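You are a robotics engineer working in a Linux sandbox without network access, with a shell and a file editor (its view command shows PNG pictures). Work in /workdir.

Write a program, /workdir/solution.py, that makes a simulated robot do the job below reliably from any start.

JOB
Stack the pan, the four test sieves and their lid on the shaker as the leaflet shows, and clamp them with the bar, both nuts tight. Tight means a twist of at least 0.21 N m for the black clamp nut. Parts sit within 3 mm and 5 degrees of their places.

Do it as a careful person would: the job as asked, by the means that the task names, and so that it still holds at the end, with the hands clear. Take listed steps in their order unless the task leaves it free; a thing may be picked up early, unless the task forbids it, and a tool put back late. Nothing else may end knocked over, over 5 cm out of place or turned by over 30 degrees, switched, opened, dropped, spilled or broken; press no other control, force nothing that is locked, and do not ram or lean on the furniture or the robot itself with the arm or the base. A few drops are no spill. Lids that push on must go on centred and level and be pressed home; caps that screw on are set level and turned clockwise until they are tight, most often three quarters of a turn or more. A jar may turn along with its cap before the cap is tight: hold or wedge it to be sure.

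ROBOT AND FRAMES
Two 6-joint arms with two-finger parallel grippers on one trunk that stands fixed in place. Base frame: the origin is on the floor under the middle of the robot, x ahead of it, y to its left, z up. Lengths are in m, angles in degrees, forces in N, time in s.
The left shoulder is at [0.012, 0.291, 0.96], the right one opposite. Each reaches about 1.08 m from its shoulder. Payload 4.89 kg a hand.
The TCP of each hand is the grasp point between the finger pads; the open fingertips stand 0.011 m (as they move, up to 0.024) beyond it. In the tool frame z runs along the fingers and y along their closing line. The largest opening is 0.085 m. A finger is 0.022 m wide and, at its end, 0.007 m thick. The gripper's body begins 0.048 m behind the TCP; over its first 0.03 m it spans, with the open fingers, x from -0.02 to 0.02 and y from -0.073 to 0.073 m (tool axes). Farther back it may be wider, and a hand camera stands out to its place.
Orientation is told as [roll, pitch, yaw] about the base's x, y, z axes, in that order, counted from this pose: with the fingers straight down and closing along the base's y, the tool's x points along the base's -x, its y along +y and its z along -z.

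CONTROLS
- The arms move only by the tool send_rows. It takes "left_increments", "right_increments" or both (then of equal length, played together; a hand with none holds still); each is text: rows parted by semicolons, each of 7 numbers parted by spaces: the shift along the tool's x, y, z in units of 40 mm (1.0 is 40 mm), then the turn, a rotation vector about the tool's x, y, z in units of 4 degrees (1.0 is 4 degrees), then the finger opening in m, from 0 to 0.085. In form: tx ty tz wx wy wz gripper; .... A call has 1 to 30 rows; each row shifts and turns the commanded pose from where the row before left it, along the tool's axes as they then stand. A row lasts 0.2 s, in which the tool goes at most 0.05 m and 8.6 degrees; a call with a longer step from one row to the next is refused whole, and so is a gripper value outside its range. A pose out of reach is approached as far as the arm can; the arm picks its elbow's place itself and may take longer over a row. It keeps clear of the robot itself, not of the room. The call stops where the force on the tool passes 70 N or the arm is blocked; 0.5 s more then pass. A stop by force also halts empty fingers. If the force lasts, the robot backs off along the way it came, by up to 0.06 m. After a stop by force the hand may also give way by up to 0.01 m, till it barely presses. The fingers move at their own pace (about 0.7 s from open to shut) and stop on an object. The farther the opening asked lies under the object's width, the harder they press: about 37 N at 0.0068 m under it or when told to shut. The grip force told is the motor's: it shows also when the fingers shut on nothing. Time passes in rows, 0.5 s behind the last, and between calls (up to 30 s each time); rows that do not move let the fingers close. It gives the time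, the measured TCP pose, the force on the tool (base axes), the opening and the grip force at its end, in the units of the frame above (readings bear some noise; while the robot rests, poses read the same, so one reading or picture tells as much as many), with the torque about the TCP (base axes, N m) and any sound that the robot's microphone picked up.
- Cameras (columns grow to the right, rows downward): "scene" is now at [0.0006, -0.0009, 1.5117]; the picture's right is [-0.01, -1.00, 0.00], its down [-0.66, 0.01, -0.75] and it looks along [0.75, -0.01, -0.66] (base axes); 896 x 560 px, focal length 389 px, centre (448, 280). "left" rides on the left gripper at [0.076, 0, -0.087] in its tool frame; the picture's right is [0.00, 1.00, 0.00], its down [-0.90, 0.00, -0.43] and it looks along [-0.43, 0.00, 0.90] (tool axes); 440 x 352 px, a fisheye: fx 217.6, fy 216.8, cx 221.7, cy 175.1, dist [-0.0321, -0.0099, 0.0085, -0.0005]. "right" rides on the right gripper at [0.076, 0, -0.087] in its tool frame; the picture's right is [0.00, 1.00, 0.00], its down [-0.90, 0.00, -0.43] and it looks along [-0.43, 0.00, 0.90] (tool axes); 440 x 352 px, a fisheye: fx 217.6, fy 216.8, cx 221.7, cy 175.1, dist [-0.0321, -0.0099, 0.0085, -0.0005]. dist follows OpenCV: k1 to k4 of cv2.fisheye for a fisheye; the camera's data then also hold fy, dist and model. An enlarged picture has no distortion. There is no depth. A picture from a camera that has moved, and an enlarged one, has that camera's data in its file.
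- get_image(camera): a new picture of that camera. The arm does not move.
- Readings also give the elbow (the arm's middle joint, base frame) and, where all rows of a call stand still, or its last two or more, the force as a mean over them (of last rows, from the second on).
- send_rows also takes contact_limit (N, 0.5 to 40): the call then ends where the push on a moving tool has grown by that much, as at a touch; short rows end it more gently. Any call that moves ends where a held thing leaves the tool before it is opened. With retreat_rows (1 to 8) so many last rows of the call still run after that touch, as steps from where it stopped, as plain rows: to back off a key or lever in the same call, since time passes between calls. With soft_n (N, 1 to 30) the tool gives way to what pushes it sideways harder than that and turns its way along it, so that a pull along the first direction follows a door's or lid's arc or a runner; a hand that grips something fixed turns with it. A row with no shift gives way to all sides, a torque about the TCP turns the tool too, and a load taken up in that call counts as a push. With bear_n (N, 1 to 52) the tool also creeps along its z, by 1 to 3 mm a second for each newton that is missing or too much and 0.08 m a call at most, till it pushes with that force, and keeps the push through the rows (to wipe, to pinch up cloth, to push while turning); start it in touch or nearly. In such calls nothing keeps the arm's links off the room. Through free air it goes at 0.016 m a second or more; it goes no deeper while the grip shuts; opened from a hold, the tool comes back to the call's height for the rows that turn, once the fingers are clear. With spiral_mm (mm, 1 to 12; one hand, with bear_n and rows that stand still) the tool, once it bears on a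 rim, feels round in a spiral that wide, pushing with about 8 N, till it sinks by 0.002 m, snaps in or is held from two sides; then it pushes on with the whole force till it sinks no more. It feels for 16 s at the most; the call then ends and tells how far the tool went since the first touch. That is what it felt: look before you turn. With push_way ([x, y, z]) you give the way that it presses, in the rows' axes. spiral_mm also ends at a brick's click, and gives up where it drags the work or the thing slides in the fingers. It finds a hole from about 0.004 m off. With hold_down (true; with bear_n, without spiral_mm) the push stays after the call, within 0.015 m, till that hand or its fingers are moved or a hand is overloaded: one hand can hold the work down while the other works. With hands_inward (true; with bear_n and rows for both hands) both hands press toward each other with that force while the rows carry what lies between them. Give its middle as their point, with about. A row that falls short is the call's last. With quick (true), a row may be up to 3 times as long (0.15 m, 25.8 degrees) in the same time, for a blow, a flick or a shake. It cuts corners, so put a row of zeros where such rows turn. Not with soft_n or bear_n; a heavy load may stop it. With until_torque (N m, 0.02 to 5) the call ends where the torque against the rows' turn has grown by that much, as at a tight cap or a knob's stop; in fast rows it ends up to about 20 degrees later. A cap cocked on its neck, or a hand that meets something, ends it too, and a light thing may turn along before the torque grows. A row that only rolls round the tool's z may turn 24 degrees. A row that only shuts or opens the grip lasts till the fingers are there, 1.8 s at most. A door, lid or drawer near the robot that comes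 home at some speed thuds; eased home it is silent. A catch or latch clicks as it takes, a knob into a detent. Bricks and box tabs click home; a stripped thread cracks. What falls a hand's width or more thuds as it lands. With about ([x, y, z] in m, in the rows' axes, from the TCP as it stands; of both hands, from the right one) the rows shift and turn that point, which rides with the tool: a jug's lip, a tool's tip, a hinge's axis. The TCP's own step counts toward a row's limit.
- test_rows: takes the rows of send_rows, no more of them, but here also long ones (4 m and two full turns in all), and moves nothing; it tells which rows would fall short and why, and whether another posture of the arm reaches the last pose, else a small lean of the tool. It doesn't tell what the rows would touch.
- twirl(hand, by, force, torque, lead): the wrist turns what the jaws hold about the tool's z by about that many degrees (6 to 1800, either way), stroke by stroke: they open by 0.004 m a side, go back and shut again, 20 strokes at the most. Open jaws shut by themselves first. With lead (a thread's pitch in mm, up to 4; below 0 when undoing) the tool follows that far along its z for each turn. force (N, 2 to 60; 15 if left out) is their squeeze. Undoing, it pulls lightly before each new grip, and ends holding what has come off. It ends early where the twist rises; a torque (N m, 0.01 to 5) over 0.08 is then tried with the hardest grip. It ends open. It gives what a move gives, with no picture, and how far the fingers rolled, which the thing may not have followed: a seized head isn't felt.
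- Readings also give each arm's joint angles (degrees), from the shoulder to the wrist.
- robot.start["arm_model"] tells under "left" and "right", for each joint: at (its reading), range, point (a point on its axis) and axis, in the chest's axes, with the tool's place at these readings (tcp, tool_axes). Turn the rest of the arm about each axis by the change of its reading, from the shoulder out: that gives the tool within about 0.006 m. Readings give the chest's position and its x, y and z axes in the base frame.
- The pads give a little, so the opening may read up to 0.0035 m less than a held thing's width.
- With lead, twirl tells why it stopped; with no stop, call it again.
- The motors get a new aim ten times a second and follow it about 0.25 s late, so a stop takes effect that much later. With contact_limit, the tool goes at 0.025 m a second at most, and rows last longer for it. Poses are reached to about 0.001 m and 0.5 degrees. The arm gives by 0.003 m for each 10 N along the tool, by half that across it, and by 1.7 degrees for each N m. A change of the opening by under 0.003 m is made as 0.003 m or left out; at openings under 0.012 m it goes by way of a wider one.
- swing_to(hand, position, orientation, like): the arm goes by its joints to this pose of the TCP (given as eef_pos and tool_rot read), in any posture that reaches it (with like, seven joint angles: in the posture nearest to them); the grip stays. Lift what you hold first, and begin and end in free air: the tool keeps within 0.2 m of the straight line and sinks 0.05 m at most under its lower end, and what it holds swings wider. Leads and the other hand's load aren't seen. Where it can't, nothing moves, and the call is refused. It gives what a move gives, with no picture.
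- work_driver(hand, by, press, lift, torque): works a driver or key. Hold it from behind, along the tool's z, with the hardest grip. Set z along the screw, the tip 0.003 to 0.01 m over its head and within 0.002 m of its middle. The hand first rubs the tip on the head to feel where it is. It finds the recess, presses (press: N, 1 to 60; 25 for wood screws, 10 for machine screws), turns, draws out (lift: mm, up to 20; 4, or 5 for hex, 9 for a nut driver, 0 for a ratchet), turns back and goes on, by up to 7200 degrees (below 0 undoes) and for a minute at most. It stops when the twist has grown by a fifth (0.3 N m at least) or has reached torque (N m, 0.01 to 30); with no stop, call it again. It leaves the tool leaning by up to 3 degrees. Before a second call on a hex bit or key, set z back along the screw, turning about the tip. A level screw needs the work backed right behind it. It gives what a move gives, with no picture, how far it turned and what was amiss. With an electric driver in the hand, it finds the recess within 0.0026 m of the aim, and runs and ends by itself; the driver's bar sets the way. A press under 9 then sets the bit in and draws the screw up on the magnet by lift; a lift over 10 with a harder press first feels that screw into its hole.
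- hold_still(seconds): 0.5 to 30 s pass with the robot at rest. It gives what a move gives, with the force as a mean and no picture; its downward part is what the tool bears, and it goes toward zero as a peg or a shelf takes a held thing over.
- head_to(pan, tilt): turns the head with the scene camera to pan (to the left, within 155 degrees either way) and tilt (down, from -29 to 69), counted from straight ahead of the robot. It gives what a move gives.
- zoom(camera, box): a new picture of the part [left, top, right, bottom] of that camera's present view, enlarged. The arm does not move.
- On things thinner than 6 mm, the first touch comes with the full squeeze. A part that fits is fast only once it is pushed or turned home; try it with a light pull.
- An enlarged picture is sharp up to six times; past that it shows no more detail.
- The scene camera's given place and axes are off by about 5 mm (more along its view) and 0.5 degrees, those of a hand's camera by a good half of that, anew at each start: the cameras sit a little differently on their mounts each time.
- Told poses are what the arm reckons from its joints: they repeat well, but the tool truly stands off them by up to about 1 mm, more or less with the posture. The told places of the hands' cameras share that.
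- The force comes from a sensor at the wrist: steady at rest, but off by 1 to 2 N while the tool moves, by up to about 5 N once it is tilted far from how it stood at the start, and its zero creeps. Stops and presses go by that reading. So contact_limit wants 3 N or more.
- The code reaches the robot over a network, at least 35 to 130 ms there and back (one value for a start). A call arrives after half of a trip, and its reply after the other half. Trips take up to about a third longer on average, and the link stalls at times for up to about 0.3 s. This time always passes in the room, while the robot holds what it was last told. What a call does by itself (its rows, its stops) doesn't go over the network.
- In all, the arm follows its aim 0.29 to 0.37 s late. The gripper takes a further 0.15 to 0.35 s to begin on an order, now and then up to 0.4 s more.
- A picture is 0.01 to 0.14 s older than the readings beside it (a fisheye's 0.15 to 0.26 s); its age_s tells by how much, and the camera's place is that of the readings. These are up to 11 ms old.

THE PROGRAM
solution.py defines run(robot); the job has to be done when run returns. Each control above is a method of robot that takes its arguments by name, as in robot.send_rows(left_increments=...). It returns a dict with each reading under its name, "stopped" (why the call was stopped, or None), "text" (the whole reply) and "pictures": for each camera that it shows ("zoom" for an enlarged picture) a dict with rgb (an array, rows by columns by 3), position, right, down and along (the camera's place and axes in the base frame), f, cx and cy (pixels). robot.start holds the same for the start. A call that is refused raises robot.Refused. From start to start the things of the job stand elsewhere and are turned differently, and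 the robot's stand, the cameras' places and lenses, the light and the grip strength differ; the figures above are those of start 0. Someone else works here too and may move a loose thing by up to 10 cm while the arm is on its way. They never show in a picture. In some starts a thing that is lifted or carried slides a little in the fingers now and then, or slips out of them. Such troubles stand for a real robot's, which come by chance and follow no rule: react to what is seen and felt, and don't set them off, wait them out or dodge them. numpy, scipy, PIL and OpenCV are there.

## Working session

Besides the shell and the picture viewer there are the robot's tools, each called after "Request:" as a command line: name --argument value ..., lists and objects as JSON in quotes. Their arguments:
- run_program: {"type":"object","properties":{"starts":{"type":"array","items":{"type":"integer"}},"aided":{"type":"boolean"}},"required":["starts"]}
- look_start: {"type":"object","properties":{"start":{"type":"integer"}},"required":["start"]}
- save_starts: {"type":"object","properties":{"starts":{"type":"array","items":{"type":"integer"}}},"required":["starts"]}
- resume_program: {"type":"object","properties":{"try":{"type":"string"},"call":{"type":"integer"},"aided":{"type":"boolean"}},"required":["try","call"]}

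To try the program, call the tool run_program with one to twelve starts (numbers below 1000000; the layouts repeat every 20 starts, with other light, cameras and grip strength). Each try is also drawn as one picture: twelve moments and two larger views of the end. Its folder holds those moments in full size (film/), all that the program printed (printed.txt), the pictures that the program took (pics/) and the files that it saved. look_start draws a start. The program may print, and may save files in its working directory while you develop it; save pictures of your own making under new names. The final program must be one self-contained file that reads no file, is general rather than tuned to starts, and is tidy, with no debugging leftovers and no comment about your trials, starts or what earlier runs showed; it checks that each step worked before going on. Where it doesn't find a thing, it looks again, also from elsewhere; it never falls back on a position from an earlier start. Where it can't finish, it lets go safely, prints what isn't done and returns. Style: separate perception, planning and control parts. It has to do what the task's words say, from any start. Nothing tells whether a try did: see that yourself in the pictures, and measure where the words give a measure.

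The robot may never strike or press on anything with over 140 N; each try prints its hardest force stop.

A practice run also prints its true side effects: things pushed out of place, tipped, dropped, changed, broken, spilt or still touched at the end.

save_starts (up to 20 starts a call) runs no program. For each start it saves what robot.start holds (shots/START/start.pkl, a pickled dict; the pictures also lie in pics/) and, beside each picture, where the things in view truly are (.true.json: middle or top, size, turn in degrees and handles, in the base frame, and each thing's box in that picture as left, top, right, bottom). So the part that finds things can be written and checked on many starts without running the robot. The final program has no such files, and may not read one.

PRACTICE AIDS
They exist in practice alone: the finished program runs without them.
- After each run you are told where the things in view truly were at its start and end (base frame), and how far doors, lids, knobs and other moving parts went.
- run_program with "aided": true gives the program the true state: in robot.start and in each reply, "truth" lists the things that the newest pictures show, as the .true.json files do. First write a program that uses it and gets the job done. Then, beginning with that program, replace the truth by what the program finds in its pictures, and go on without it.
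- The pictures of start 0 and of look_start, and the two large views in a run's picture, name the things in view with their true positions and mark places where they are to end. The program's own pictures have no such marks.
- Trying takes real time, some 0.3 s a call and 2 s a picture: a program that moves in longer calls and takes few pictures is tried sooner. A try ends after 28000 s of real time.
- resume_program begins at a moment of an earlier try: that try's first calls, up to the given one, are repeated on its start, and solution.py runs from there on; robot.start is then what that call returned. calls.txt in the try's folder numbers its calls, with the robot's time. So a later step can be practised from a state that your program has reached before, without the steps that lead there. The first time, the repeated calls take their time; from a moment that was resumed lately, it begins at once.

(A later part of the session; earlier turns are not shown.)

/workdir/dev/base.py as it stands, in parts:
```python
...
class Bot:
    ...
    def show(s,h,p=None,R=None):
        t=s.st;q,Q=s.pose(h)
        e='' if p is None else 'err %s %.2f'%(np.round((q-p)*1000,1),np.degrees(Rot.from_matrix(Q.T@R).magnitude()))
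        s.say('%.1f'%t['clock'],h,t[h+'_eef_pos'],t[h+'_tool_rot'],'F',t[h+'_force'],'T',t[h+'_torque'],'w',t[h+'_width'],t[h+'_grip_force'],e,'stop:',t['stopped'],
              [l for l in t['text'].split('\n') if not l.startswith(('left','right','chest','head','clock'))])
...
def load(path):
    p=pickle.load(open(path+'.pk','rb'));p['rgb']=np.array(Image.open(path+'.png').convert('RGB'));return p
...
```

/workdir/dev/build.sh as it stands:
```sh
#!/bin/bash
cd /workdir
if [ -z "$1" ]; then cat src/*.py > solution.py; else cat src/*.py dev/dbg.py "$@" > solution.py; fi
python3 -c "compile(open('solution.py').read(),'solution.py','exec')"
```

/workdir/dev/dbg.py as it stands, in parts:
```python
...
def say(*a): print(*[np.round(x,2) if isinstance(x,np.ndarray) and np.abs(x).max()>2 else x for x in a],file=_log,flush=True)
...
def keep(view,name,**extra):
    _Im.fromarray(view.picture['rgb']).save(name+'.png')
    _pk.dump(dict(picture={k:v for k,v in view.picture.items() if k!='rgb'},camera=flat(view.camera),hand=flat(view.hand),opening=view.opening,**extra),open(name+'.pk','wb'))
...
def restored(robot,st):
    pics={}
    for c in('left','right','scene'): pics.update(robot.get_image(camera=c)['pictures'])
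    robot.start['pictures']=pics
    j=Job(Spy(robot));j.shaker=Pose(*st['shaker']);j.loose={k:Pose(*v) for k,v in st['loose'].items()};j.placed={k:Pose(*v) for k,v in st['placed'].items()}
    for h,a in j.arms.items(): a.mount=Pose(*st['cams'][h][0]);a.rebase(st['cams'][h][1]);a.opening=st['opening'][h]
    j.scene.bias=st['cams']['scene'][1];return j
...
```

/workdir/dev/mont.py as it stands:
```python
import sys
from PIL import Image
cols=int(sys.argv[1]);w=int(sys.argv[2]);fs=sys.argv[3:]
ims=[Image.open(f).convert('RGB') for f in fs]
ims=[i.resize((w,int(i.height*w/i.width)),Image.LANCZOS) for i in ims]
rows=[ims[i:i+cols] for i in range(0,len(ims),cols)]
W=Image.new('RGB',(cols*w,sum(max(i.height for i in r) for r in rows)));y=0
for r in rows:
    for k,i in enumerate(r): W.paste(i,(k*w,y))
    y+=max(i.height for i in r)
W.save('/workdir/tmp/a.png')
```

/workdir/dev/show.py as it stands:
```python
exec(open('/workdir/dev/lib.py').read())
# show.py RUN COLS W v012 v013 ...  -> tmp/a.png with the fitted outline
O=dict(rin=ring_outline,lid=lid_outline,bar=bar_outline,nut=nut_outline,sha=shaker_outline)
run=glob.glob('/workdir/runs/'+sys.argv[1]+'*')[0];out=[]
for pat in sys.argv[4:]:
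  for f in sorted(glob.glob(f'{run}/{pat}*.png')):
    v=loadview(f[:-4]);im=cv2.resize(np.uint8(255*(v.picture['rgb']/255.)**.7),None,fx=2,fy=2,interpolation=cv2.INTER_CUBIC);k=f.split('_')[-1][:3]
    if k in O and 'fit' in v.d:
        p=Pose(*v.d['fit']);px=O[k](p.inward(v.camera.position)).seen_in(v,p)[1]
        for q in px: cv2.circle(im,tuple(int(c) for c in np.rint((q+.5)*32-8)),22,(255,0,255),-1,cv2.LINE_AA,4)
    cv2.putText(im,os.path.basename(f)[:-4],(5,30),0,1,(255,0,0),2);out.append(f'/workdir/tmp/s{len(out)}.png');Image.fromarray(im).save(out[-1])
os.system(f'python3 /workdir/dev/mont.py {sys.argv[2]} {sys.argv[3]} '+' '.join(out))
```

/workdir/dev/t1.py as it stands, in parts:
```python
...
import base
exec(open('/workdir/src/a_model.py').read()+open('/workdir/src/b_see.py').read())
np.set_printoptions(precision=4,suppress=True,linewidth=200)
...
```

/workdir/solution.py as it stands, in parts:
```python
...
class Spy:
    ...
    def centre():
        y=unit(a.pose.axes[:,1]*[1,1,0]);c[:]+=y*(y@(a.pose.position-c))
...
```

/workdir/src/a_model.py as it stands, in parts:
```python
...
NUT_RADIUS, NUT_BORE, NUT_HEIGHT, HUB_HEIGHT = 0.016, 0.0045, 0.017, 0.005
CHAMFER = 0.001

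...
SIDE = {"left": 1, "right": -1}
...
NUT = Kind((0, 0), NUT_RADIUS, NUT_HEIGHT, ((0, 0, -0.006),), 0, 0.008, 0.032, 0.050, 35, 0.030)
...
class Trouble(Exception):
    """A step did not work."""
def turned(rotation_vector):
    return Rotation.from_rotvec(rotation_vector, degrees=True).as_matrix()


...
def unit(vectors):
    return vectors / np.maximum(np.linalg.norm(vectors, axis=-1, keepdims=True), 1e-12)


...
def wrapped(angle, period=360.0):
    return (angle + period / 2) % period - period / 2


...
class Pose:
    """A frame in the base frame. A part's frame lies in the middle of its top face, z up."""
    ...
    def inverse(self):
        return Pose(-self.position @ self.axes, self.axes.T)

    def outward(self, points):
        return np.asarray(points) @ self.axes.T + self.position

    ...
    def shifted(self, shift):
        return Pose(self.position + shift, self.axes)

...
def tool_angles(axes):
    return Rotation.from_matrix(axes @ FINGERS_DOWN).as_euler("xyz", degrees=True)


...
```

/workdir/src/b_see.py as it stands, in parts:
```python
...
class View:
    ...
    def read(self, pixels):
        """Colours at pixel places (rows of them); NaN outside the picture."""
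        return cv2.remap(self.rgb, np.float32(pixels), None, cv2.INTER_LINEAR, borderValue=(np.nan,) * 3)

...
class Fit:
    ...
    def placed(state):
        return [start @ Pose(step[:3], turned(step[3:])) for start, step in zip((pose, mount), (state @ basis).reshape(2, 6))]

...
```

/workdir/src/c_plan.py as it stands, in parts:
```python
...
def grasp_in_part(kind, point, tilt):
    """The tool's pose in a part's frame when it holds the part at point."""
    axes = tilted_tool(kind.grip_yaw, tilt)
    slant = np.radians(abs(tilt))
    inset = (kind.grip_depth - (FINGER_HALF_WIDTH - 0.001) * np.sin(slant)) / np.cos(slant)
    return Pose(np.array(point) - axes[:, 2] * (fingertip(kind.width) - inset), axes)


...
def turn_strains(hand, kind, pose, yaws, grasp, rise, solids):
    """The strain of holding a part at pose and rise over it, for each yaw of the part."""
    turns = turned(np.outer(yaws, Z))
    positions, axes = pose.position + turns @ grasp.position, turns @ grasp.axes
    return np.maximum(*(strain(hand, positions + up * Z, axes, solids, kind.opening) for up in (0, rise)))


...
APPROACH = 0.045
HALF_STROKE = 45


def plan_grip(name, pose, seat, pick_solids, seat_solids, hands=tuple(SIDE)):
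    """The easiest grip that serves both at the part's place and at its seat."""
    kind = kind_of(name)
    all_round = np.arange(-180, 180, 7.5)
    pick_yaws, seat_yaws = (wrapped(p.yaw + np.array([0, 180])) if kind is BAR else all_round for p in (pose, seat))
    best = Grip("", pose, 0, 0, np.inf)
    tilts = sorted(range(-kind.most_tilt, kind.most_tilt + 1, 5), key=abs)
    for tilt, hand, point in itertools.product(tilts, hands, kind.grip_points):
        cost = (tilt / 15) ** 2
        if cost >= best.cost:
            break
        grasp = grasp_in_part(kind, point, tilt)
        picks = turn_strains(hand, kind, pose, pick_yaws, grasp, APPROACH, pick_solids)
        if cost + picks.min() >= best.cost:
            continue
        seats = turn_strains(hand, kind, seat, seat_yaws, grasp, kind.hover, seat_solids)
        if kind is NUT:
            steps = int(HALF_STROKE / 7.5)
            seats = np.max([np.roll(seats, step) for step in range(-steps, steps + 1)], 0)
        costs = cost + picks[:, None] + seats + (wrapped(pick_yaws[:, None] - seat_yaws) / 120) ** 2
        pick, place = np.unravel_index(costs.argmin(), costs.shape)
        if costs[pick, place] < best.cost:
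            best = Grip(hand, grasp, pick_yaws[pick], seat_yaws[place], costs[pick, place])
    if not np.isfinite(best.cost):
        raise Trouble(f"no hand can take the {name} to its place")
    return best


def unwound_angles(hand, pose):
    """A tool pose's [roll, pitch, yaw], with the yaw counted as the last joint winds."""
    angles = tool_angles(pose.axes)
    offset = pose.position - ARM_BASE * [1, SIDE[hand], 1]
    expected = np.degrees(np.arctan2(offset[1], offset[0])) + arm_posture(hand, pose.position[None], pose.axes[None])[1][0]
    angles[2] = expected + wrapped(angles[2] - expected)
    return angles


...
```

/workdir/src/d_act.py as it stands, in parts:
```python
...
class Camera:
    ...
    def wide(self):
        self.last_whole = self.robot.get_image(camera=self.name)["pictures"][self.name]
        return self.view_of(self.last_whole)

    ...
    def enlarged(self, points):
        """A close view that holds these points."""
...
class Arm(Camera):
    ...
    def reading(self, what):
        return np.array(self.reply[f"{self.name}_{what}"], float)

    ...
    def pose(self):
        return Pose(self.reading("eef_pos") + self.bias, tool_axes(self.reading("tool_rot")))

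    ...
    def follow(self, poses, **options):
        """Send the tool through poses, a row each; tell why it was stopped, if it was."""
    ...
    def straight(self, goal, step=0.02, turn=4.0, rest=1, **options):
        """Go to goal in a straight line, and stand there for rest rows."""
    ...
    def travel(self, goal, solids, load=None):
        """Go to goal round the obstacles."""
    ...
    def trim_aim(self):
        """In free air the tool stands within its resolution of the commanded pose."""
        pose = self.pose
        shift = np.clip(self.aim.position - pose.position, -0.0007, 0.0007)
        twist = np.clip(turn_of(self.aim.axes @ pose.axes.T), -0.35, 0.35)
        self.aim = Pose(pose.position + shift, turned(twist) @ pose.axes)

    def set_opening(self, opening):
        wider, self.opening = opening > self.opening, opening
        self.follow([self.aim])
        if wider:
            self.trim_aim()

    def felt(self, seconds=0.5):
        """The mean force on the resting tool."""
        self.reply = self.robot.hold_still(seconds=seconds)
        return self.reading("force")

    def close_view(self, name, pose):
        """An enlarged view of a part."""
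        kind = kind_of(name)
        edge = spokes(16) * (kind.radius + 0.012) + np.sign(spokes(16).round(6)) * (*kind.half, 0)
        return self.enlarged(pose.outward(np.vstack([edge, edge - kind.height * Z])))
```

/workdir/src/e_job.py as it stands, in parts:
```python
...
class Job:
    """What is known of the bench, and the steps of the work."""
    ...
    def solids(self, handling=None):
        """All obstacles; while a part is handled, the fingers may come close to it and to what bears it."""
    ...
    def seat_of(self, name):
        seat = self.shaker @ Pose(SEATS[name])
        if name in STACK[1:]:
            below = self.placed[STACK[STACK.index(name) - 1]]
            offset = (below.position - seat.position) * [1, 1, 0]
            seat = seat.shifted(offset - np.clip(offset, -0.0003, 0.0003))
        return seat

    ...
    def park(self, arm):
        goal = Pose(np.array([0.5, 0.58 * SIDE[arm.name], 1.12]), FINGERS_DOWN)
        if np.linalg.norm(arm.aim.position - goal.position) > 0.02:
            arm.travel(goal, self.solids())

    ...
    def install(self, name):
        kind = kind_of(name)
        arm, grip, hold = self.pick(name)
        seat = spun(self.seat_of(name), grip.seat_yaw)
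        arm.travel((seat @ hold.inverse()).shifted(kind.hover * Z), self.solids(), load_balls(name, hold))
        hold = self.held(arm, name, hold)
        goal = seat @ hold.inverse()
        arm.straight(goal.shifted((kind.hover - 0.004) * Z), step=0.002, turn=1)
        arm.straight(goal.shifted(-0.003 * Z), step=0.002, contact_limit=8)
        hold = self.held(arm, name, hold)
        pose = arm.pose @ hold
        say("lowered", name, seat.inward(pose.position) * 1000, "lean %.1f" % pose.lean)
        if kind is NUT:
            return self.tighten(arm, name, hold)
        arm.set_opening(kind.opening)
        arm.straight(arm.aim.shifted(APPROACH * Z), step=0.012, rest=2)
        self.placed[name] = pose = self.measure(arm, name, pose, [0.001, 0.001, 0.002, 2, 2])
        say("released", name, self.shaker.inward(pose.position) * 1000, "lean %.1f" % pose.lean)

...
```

```bash
cd /workdir
python3 - <<'E'
s=open('src/c_plan.py').read()
s=s.replace('''        if kind is NUT:
            steps = int(HALF_STROKE / 7.5)
            seats = np.max([np.roll(seats, step) for step in range(-steps, steps + 1)], 0)
''','').replace("HALF_STROKE = 45\n","YAW_STEP = 7.5\nALL_ROUND = np.arange(-180, 180, YAW_STEP)\n")
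s=s.replace("    all_round = np.arange(-180, 180, 7.5)\n","").replace("else all_round","else ALL_ROUND")
s=s.replace('''def unwound_angles''','''def plan_strokes(hand, nut, solids):
    """How a hand can turn a nut in long strokes: its pose in the nut's frame, the middle yaw and half the stroke."""
    options = []
    for tilt in range(-NUT.most_tilt, NUT.most_tilt + 1, 5):
        grasp = grasp_in_part(NUT, NUT.grip_points[0], tilt)
        strains = turn_strains(hand, NUT, nut, ALL_ROUND, grasp, 0.012, solids)
        for steps in range(3, 12):
            worst = ndimage.maximum_filter1d(strains, 2 * steps + 1, mode="wrap")
            options.append((worst.min() + (tilt / 15) ** 2 + 30 / steps, grasp, ALL_ROUND[worst.argmin()], steps * YAW_STEP))
    cost, *plan = min(options, key=lambda option: option[0])
    if not np.isfinite(cost):
        raise Trouble(f"the {hand} hand cannot turn its nut")
    return plan


def unwound_angles''')
open('src/c_plan.py','w').write(s)
s=open('src/a_model.py').read()
s=s.replace("CHAMFER = 0.001","CHAMFER, THREAD_PITCH = 0.001, 0.00125")
open('src/a_model.py','w').write(s)
s=open('src/d_act.py').read()
s+='''

class Spanner:
    """A hand that turns a nut on its rod, stroke by stroke. Angles count clockwise."""

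    OPEN, LIGHT_GRIP = 0.042, 0.028

    def __init__(self, arm, nut, solids):
        self.arm, self.centre = arm, nut.position.copy()
        self.grasp, self.middle, self.half = plan_strokes(arm.name, nut, solids)
        self.angle = 0.0

    def pose_at(self, angle):
        return Pose(self.centre, turned((self.middle - angle) * Z)) @ self.grasp

    def swing(self, angle, speed=8.0, **options):
        """Move the hand round the rod to angle, by speed degrees a row."""
        angles = np.linspace(self.angle, angle, int(np.ceil(abs(angle - self.angle) / speed)) + 1)
        stopped = self.arm.follow([self.pose_at(a) for a in (*angles[1:], angle)], **options)
        self.angle = wrapped(self.middle - (self.arm.pose @ self.grasp.inverse()).yaw) if stopped else angle
        return stopped

    def take(self, angle, opening):
        """Shut the fingers on the nut at angle."""
        self.swing(angle)
        self.arm.trim_aim()
        self.arm.set_opening(opening)
        self.recentre()

    def recentre(self):
        """The nut draws the hand along the closing line, and so tells where its axis lies."""
        across = unit(self.arm.pose.axes[:, 1] * [1, 1, 0])
        self.centre += across * (across @ (self.arm.pose.position - self.centre))

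    def let_go(self):
        self.arm.set_opening(self.OPEN)

    def turn(self, degrees, torque):
        """Turn the nut by degrees or till the twist has grown by torque; tell how far it went."""
        done = 0.0
        while abs(degrees - done) > 1:
            stroke = np.clip(degrees - done, -2 * self.half, 2 * self.half)
            self.take(-stroke / 2, self.LIGHT_GRIP)
            stopped = self.swing(stroke / 2, until_torque=torque)
            self.recentre()
            self.let_go()
            done += self.angle + stroke / 2
            self.centre[2] -= THREAD_PITCH * (self.angle + stroke / 2) / 360
            if stopped:
                break
        return done
'''
open('src/d_act.py','w').write(s)
E
cat > dev/e8.py <<'E'
def tr(j,a):
    j.robot.get_image(camera='scene');say('truth',[(t['centre'],t['yaw'],t['tilt'],t['foot_top_z']) for t in j.robot.truth if ('nut' in t['name'] or 'clamp bar' in t['name']) and t['centre'][2]>.9])
def shots(j,a,tag):
    bar=j.seat_of('bar');j.scene.wide();keep(j.scene.enlarged(bar.outward(np.array([(x,y,z) for x in(-.04,.04) for y in(-.11,.11) for z in(-.02,.03)]))),tag+'_scene')
    keep(a.close_view('bar',bar),tag+'_bar');tr(j,a)
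def tighten(j,a,name,hold):
    nut=a.pose@hold;a.set_opening(.042);a.straight(a.aim.shifted(.03*Z));j.placed[name]=nut
    s=Spanner(a,nut,j.solids(name));say('strokes',s.middle,s.half,tool_angles(s.pose_at(0).axes));a.travel(s.pose_at(0).shifted(.03*Z),j.solids());shots(j,a,'r0');a.straight(s.pose_at(0),step=.005)
    say('turned',s.turn(1800,.25));s.swing(0);a.straight(a.aim.shifted(.03*Z),rest=2);shots(j,a,'r1');a.straight(s.pose_at(0),step=.005)
    _pk.dump((j.state(),s.centre),open('state_r.pk','wb'));say('call',_N[0]);raise Trouble('end')
Job.tighten=tighten
def run(robot):
  try:
    st,name,hand,hold=_pk.load(open('/workdir/runs/011_start0/state_nut.pk','rb'));j=restored(robot,st);a=j.arms[hand];a.opening=.042
    nut=Pose(np.array([.8748,.1244,.9551]));j.placed[name]=nut;s=Spanner(a,nut,j.solids(name));say('strokes',s.middle,s.half,tool_angles(s.pose_at(0).axes))
    a.straight(a.aim.shifted(.03*Z))
    for i,d in enumerate((0,-90,-45,-45,-45)):
        if d: a.straight(s.pose_at(0),step=.005);s.turn(d,.3);s.swing(0)
        a.straight(s.pose_at(0).shifted(.03*Z),rest=2);shots(j,a,'l%d'%i)
    j.placed[name]=Pose(s.centre);j.install('nut right')
  except Exception: say(_tb.format_exc()[-400:])
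E
dev/build.sh dev/e8.py; tail -1 runs/013*/calls.txt
```

```text
273 561.1 s get_image
```

Request:
resume_program --try "runs/013_start0" --call 273 --aided true

```text
start 0: the program ran to its end; ended at 839 s after 153 calls; force stops 0; side effects: none; picture: runs/014_start0/film.png
truly, at the start (base frame, m): steel catch pan middle [0.812, -0.174, 0.756], turned -88.0 degrees; blue test sieve middle [0.943, 0.441, 0.756], turned -90.0 degrees; green test sieve middle [0.849, -0.339, 0.756], turned -100.0 degrees; yellow test sieve middle [0.695, 0.302, 0.756], turned -99.0 degrees; red test sieve middle [0.927, 0.305, 0.756], turned -97.0 degrees; sieve lid middle [0.994, -0.167, 0.757], turned -74.0 degrees; clamp bar middle [0.696, 0.059, 0.758], turned -107.0 degrees; black clamp nut middle [0.795, 0.263, 0.748], turned 6.0 degrees; black clamp nut middle [0.655, -0.09, 0.748], turned 26.0 degrees
truly, at the end (base frame, m): steel catch pan middle [0.876, 0.05, 0.81], turned -90.0 degrees; blue test sieve middle [0.875, 0.051, 0.835], turned -89.0 degrees; green test sieve middle [0.876, 0.051, 0.86], turned -99.0 degrees; yellow test sieve middle [0.876, 0.052, 0.885], turned -97.0 degrees; red test sieve middle [0.876, 0.052, 0.91], turned -97.0 degrees; sieve lid middle [0.876, 0.051, 0.936], turned -74.0 degrees; clamp bar middle [0.875, 0.05, 0.934], turned -90.0 degrees; black clamp nut middle [0.875, 0.124, 0.947], turned 47.0 degrees; black clamp nut middle [0.875, -0.024, 0.949], turned 20.0 degrees; bar rest middle [0.696, 0.059, 0.746], turned -107.0 degrees; leaflet middle [1.183, 0.246, 0.873], turned -86.0 degrees
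```

```bash
cd /workdir; sed -e 's/stopped in row \([0-9]*\) (.*hand): \(.\{40\}\).*/STOP \1 \2/' runs/014*/log.txt | grep -v -e 'send [lr] n[0-9]*  \[' | cut -c1-230; cd runs/014*; python3 ../../dev/mont.py 3 600 l0_scene.png l2_scene.png r1_scene.png l0_bar.png l2_bar.png r0_bar.png
```

```text
strokes -22.5 75.0 [  0.   -5.  -22.5]
truth [([0.875, 0.051, 0.937], -90.0, 3, [0.926, 0.947]), ([0.875, 0.124, 0.947], -178.0, 0, [0.938, 0.955])]
 #10 575.8 send l n13 {'until_torque': 0.3} [0.8739, 0.1238, 0.966] [0.2, -5.4, 22.3] F [3.9, 1.3, 1.9] T [0.0, 0.0, -0.01] w 0.0314 17.7 
truth [([0.875, 0.05, 0.936], -90.0, 2, [0.928, 0.944]), ([0.875, 0.124, 0.947], -87.0, 0, [0.938, 0.956])]
 #21 589.0 send l n7 {'until_torque': 0.3} [0.8731, 0.1242, 0.9653] [0.1, -5.0, -0.5] F [0.0, 0.8, 0.2] T [-0.01, 0.03, 0.02] w 0.0314 16.6 
truth [([0.875, 0.05, 0.935], -90.0, 1, [0.928, 0.942]), ([0.875, 0.124, 0.947], -43.0, 0, [0.939, 0.956])]
 #32 601.4 send l n7 {'until_torque': 0.3} [0.8733, 0.1243, 0.9651] [0.1, -5.0, 0.0] F [2.7, 3.5, 0.1] T [-0.05, -0.03, -0.01] w 0.032 17.4 
truth [([0.874, 0.05, 0.934], -90.0, 0, [0.929, 0.94]), ([0.875, 0.124, 0.947], 2.0, 0, [0.939, 0.956])]
 #43 614.6 send l n7 {'until_torque': 0.3} [0.873, 0.1242, 0.9657] [0.2, -5.1, -0.1] F [-0.1, -0.6, -0.1] T [0.04, -0.03, 0.02] w 0.0314 16.9 
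truth [([0.875, 0.05, 0.934], -90.0, 0, [0.929, 0.939]), ([0.875, 0.124, 0.947], 47.0, 0, [0.939, 0.956])]
== install nut right from call 50
PLAN nut right right cost 0.96 tool [  0. -10.  22.] [  0. -10.  22.]
  find 53 nut right [ 0.6545 -0.088   0.757 ] -0 like 1.16
  fit 54 nut at [ 0.6538 -0.0887  0.757 ] d [-0.7 -0.7 -0.1] [0. 0. 0.] sup 0.75
 #55 632.0 send r n2 {'contact_limit': 5} [0.6509, -0.0924, 0.7986] [0.0, -10.1, 22.5] F [-0.1, 0.4, 0.3] T [-0.07, 0.0, -0.04] w 0.0496 0.0 
 #56 634.3 send r n8 {'contact_limit': 5} [0.6513, -0.0925, 0.769] [0.0, -10.1, 22.5] F [-0.3, 0.1, 0.2] T [-0.02, -0.03, -0.03] w 0.0496 0.0 
  fit 60 nut at [ 0.8751 -0.0225  0.9858] d [ 0.7 -0.9 -0.3] [ 0.5 -0.1 -0. ] sup 0.70
 #62 646.2 send r n16 {'contact_limit': 8} [0.8707, -0.0253, 0.9757] [-0.5, -9.9, 22.5] F [-0.1, -0.3, 0.7] T [0.0, 0.01, -0.03] w 0.032 36.8 STOP 13 the force on the tool changed by as much
  fit 63 nut at [ 0.8743 -0.0228  0.9628] d [ 0.4 -0.3 -0.3] [-0.4 -0.3 -0. ] sup 0.66
lowered nut right [-0.64 -0.27  6.76] lean 0.5
strokes 30.0 52.5 [  0. -20.  30.]
truth [([0.875, 0.05, 0.934], -90.0, 0, [0.929, 0.939]), ([0.875, 0.124, 0.947], 47.0, 0, [0.939, 0.956]), ([0.875, -0.024, 0.955], 27.0, 0, [0.946, 0.963])]
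 #74 661.3 send r n15 {'until_torque': 0.25} [0.8686, -0.0211, 0.9759] [0.1, -19.9, -22.6] F [-3.9, 3.6, 0.0] T [-0.03, 0.06, -0.01] w 0.032 17.4 
 #78 671.8 send r n15 {'until_torque': 0.25} [0.8697, -0.0214, 0.9766] [-0.2, -20.1, -22.5] F [-4.3, -0.4, 1.1] T [-0.03, 0.0, -0.01] w 0.0314 18.2 
 #82 681.8 send r n15 {'until_torque': 0.25} [0.8701, -0.0216, 0.9758] [-0.1, -20.2, -22.6] F [-2.1, -2.8, 0.4] T [-0.07, 0.01, -0.05] w 0.032 17.1 
 #86 691.5 send r n15 {'until_torque': 0.25} [0.8702, -0.0217, 0.9759] [-0.1, -20.1, -22.8] F [-1.4, -4.2, 1.6] T [-0.11, 0.04, -0.06] w 0.0307 17.6 
 #90 701.9 send r n15 {'until_torque': 0.25} [0.8707, -0.0221, 0.9757] [-0.1, -20.0, -22.4] F [-1.1, -2.8, 0.3] T [-0.05, -0.05, -0.03] w 0.032 17.0 
 #94 712.4 send r n15 {'until_torque': 0.25} [0.8699, -0.022, 0.9749] [-0.1, -19.9, -22.1] F [-3.1, -2.3, 0.1] T [0.0, 0.12, -0.01] w 0.0307 17.9 
 #98 722.7 send r n15 {'until_torque': 0.25} [0.8706, -0.0219, 0.9753] [-0.1, -20.1, -22.5] F [0.1, -1.8, 2.9] T [-0.06, -0.03, -0.01] w 0.032 17.0 
 #102 732.9 send r n15 {'until_torque': 0.25} [0.8701, -0.0217, 0.9741] [-0.2, -19.9, -22.5] F [-1.8, -1.8, -0.1] T [-0.07, 0.01, -0.05] w 0.0314 17.3 
 #106 743.0 send r n15 {'until_torque': 0.25} [0.8702, -0.0218, 0.9735] [-0.1, -19.9, -22.3] F [-1.0, -1.9, 0.2] T [-0.03, 0.06, -0.09] w 0.032 17.1 
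 #110 752.7 send r n15 {'until_torque': 0.25} [0.8708, -0.022, 0.9735] [-0.1, -19.9, -22.5] F [-0.9, -2.0, 0.4] T [-0.01, -0.03, -0.03] w 0.0314 17.0 
 #114 762.5 send r n15 {'until_torque': 0.25} [0.8702, -0.0217, 0.9737] [-0.1, -20.1, -22.6] F [0.2, -2.3, 1.2] T [-0.02, -0.01, -0.02] w 0.032 16.4 
 #118 772.6 send r n15 {'until_torque': 0.25} [0.8702, -0.0218, 0.9729] [-0.2, -19.7, -22.6] F [-4.9, -2.0, 0.2] T [-0.06, 0.07, -0.03] w 0.0314 18.5 
 #122 782.9 send r n15 {'until_torque': 0.25} [0.8708, -0.022, 0.9727] [-0.2, -20.3, -22.7] F [-0.1, -1.9, 0.2] T [-0.21, 0.07, -0.05] w 0.032 16.9 
 #126 793.1 send r n15 {'until_torque': 0.25} [0.8702, -0.0218, 0.9726] [0.0, -20.0, -22.7] F [-1.8, -4.5, 3.6] T [0.02, 0.0, -0.04] w 0.0314 17.6 
 #130 803.9 send r n15 {'until_torque': 0.25} [0.8708, -0.0221, 0.9714] [0.1, -19.8, -22.7] F [-0.4, -2.1, -0.1] T [0.0, -0.03, -0.06] w 0.032 17.2 
 #134 814.0 send r n15 {'until_torque': 0.25} [0.8701, -0.0218, 0.9714] [-0.1, -19.7, -22.5] F [-4.9, -1.6, 0.5] T [0.02, 0.0, -0.02] w 0.0314 17.9 
 #138 824.6 send r n15 {'until_torque': 0.25} [0.871, -0.0221, 0.9715] [-0.1, -20.2, -22.6] F [-1.3, -3.3, 1.4] T [-0.08, -0.01, -0.03] w 0.032 17.5 
 #142 831.4 send r n3 {'until_torque': 0.25} [0.871, -0.0256, 0.9702] [-0.1, -20.5, 22.8] F [7.3, 3.8, -0.2] T [-0.05, -0.27, -0.07] w 0.032 16.9 
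turned 1800.0
truth [([0.875, 0.05, 0.934], -90.0, 0, [0.929, 0.939]), ([0.875, 0.124, 0.947], 47.0, 0, [0.939, 0.956]), ([0.875, -0.024, 0.949], 20.0, 0, [0.94, 0.957])]
call 150
^^^^^^^^^
  File "solution.py", line 1089, in install
    return self.tighten(arm, name, hold)
           ~~~~~~~~~~~~^^^^^^^^^^^^^^^^^
  File "solution.py", line 1174, in tighten
    _pk.dump((j.state(),s.centre),open('state_r.pk','wb'));say('call',_N[0]);raise Trouble('end')
                                                                             ^^^^^^^^^^^^^^^^^^^^
<run_path>.Trouble: end
```

View /workdir/tmp/a.png

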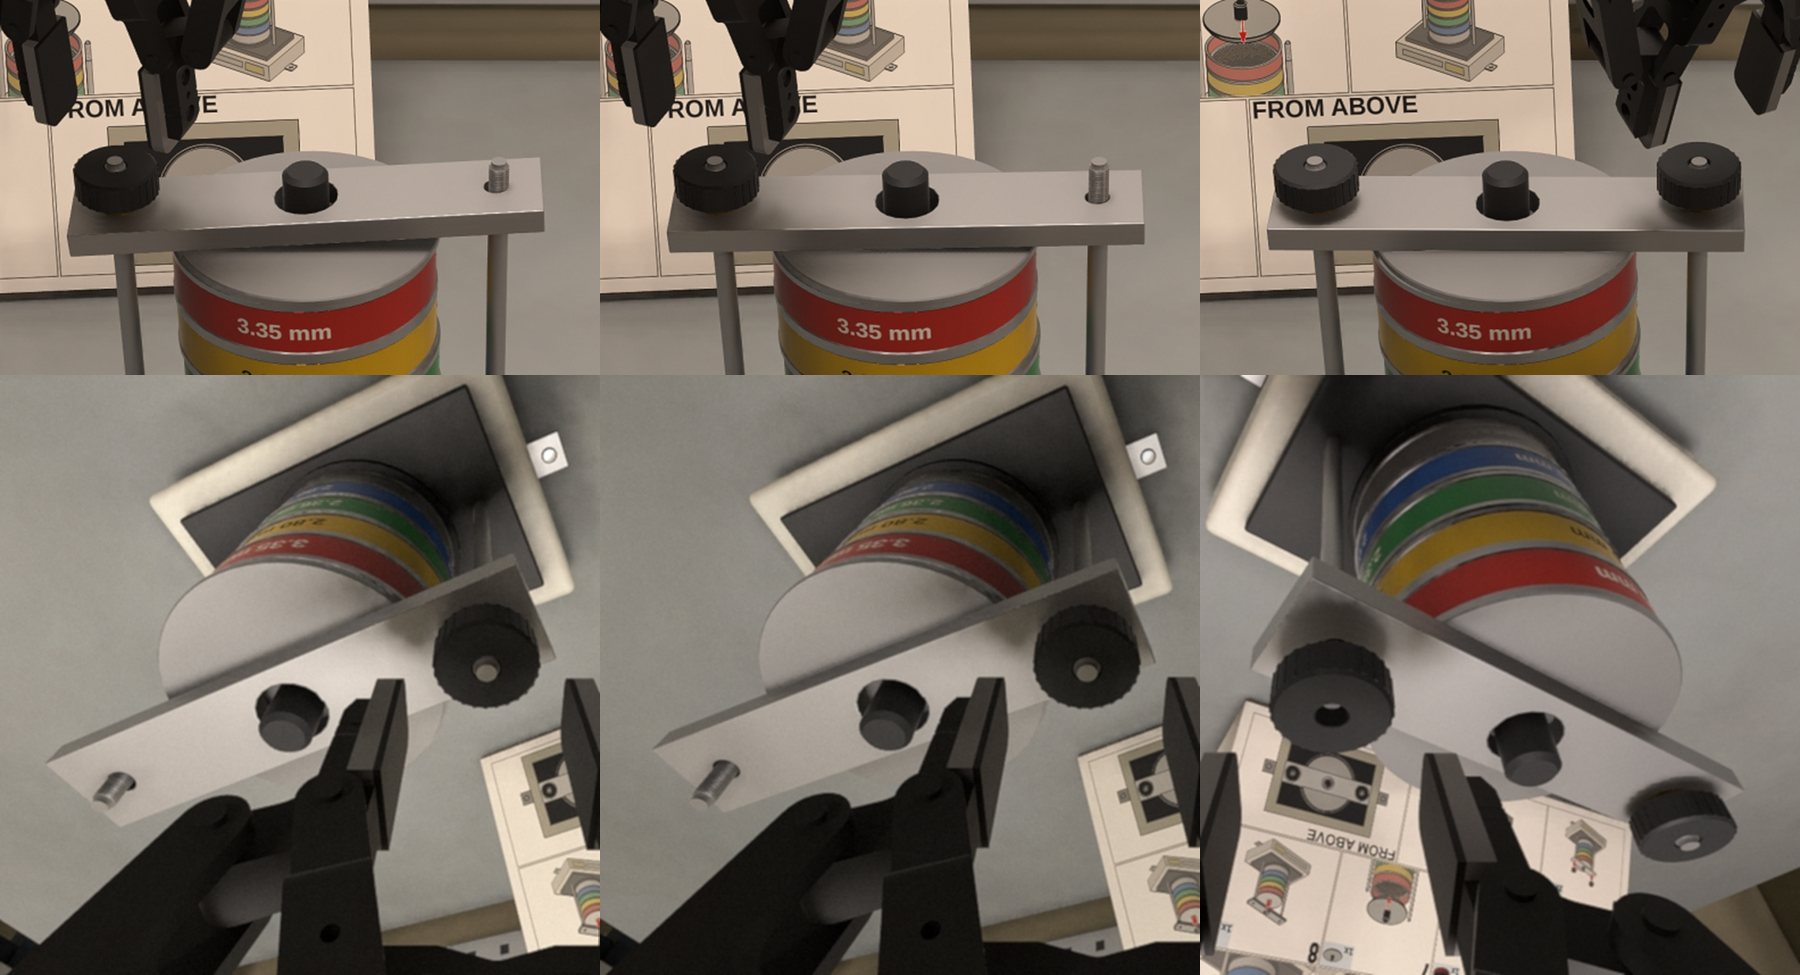

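```bash
cd /workdir; cat > dev/e9.py <<'E'
def tr(j):
    j.robot.get_image(camera='scene');return [(t['yaw'],t['foot_top_z']) for t in j.robot.truth if ('nut' in t['name'] or 'clamp bar' in t['name']) and t['centre'][2]>.9]
def creep(j,s,limit,most):
    a=s.arm;done=0
    while done<most:
        s.take(-s.half,0);t0=a.felt()
        while s.angle<s.half-5 and done<most:
            s.swing(s.angle+7.5,speed=2.5);done+=7.5;f=a.felt(1);t=a.reading('torque')+np.cross(a.pose.position-s.centre,f)
            say('  at',done,'Tz %.3f'%t[2],'F',f,tr(j) if done%30==0 or t[2]>.15 else '')
            if t[2]>limit: s.let_go();say(tr(j));return
        s.let_go()
def run(robot):
  try:
    st,c=_pk.load(open('/workdir/runs/014_start0/state_r.pk','rb'));j=restored(robot,st);a=j.arms['right'];j.placed['nut right']=Pose(c)
    S={h:Spanner(j.arms[h],j.placed['nut '+h],j.solids('nut '+h)) for h in SIDE}
    def go(h):
        o=j.arms['left' if h=='right' else 'right'];S[o.name].swing(0);o.straight(o.aim.shifted(.04*Z));j.park(o);s=S[h];s.arm.opening=.042
        s.arm.travel(s.pose_at(0).shifted(.03*Z),j.solids());s.arm.straight(s.pose_at(0),step=.005);say('==',h);return s
    s=S['right'];s.turn(300,.25);say(tr(j),'call',_N[0]);creep(j,s,.3,400)
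    creep(j,go('left'),.3,300);creep(j,go('right'),.3,200)
  except Exception: say(_tb.format_exc()[-400:])
E
dev/build.sh dev/e9.py; tail -1 runs/014*/calls.txt
```

```text
426 838.7 s send_rows
```

```bash
cd /workdir && wc -l src/* dev/* && cat dev/e9.py
```

```text
  154 src/a_model.py
  329 src/b_see.py
  245 src/c_plan.py
  178 src/d_act.py
  200 src/e_job.py
   88 dev/ba.py
   86 dev/base.py
    4 dev/build.sh
   58 dev/dbg.py
    8 dev/e2.py
   33 dev/e3.py
   28 dev/e4.py
   49 dev/e5.py
   17 dev/e6.py
   15 dev/e7.py
   21 dev/e8.py
   21 dev/e9.py
    7 dev/lib.py
   11 dev/mont.py
   12 dev/show.py
   11 dev/t1.py
   15 dev/t2.py
   12 dev/t3.py
   20 dev/t4.py
   13 dev/t5.py
 1635 total
def tr(j):
    j.robot.get_image(camera='scene');return [(t['yaw'],t['foot_top_z']) for t in j.robot.truth if ('nut' in t['name'] or 'clamp bar' in t['name']) and t['centre'][2]>.9]
def creep(j,s,limit,most):
    a=s.arm;done=0
    while done<most:
        s.take(-s.half,0);t0=a.felt()
        while s.angle<s.half-5 and done<most:
            s.swing(s.angle+7.5,speed=2.5);done+=7.5;f=a.felt(1);t=a.reading('torque')+np.cross(a.pose.position-s.centre,f)
            say('  at',done,'Tz %.3f'%t[2],'F',f,tr(j) if done%30==0 or t[2]>.15 else '')
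            if t[2]>limit: s.let_go();say(tr(j));return
        s.let_go()
def run(robot):
  try:
    st,c=_pk.load(open('/workdir/runs/014_start0/state_r.pk','rb'));j=restored(robot,st);a=j.arms['right'];j.placed['nut right']=Pose(c)
    S={h:Spanner(j.arms[h],j.placed['nut '+h],j.solids('nut '+h)) for h in SIDE}
    def go(h):
        o=j.arms['left' if h=='right' else 'right'];S[o.name].swing(0);o.straight(o.aim.shifted(.04*Z));j.park(o);s=S[h];s.arm.opening=.042
        s.arm.travel(s.pose_at(0).shifted(.03*Z),j.solids());s.arm.straight(s.pose_at(0),step=.005);say('==',h);return s
    s=S['right'];s.turn(300,.25);say(tr(j),'call',_N[0]);creep(j,s,.3,400)
    creep(j,go('left'),.3,300);creep(j,go('right'),.3,200)
  except Exception: say(_tb.format_exc()[-400:])
```

Request:
resume_program --try "runs/014_start0" --call 426 --aided true

```text
start 0: the program ran to its end; ended at 1227 s after 273 calls; force stops 0; side effects: none; picture: runs/015_start0/film.png
truly, at the start (base frame, m): steel catch pan middle [0.812, -0.174, 0.756], turned -88.0 degrees; blue test sieve middle [0.943, 0.441, 0.756], turned -90.0 degrees; green test sieve middle [0.849, -0.339, 0.756], turned -100.0 degrees; yellow test sieve middle [0.695, 0.302, 0.756], turned -99.0 degrees; red test sieve middle [0.927, 0.305, 0.756], turned -97.0 degrees; sieve lid middle [0.994, -0.167, 0.757], turned -74.0 degrees; clamp bar middle [0.696, 0.059, 0.758], turned -107.0 degrees; black clamp nut middle [0.795, 0.263, 0.748], turned 6.0 degrees; black clamp nut middle [0.655, -0.09, 0.748], turned 26.0 degrees
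truly, at the end (base frame, m): steel catch pan middle [0.876, 0.05, 0.81], turned -90.0 degrees; blue test sieve middle [0.875, 0.051, 0.835], turned -89.0 degrees; green test sieve middle [0.876, 0.051, 0.86], turned -99.0 degrees; yellow test sieve middle [0.876, 0.052, 0.885], turned -97.0 degrees; red test sieve middle [0.876, 0.052, 0.91], turned -97.0 degrees; sieve lid middle [0.876, 0.051, 0.936], turned -74.0 degrees; clamp bar middle [0.875, 0.05, 0.934], turned -90.0 degrees; black clamp nut middle [0.875, 0.124, 0.947], turned -18.0 degrees; black clamp nut middle [0.875, -0.024, 0.947], turned -30.0 degrees; bar rest middle [0.696, 0.059, 0.746], turned -107.0 degrees; leaflet middle [1.183, 0.246, 0.873], turned -86.0 degrees
```

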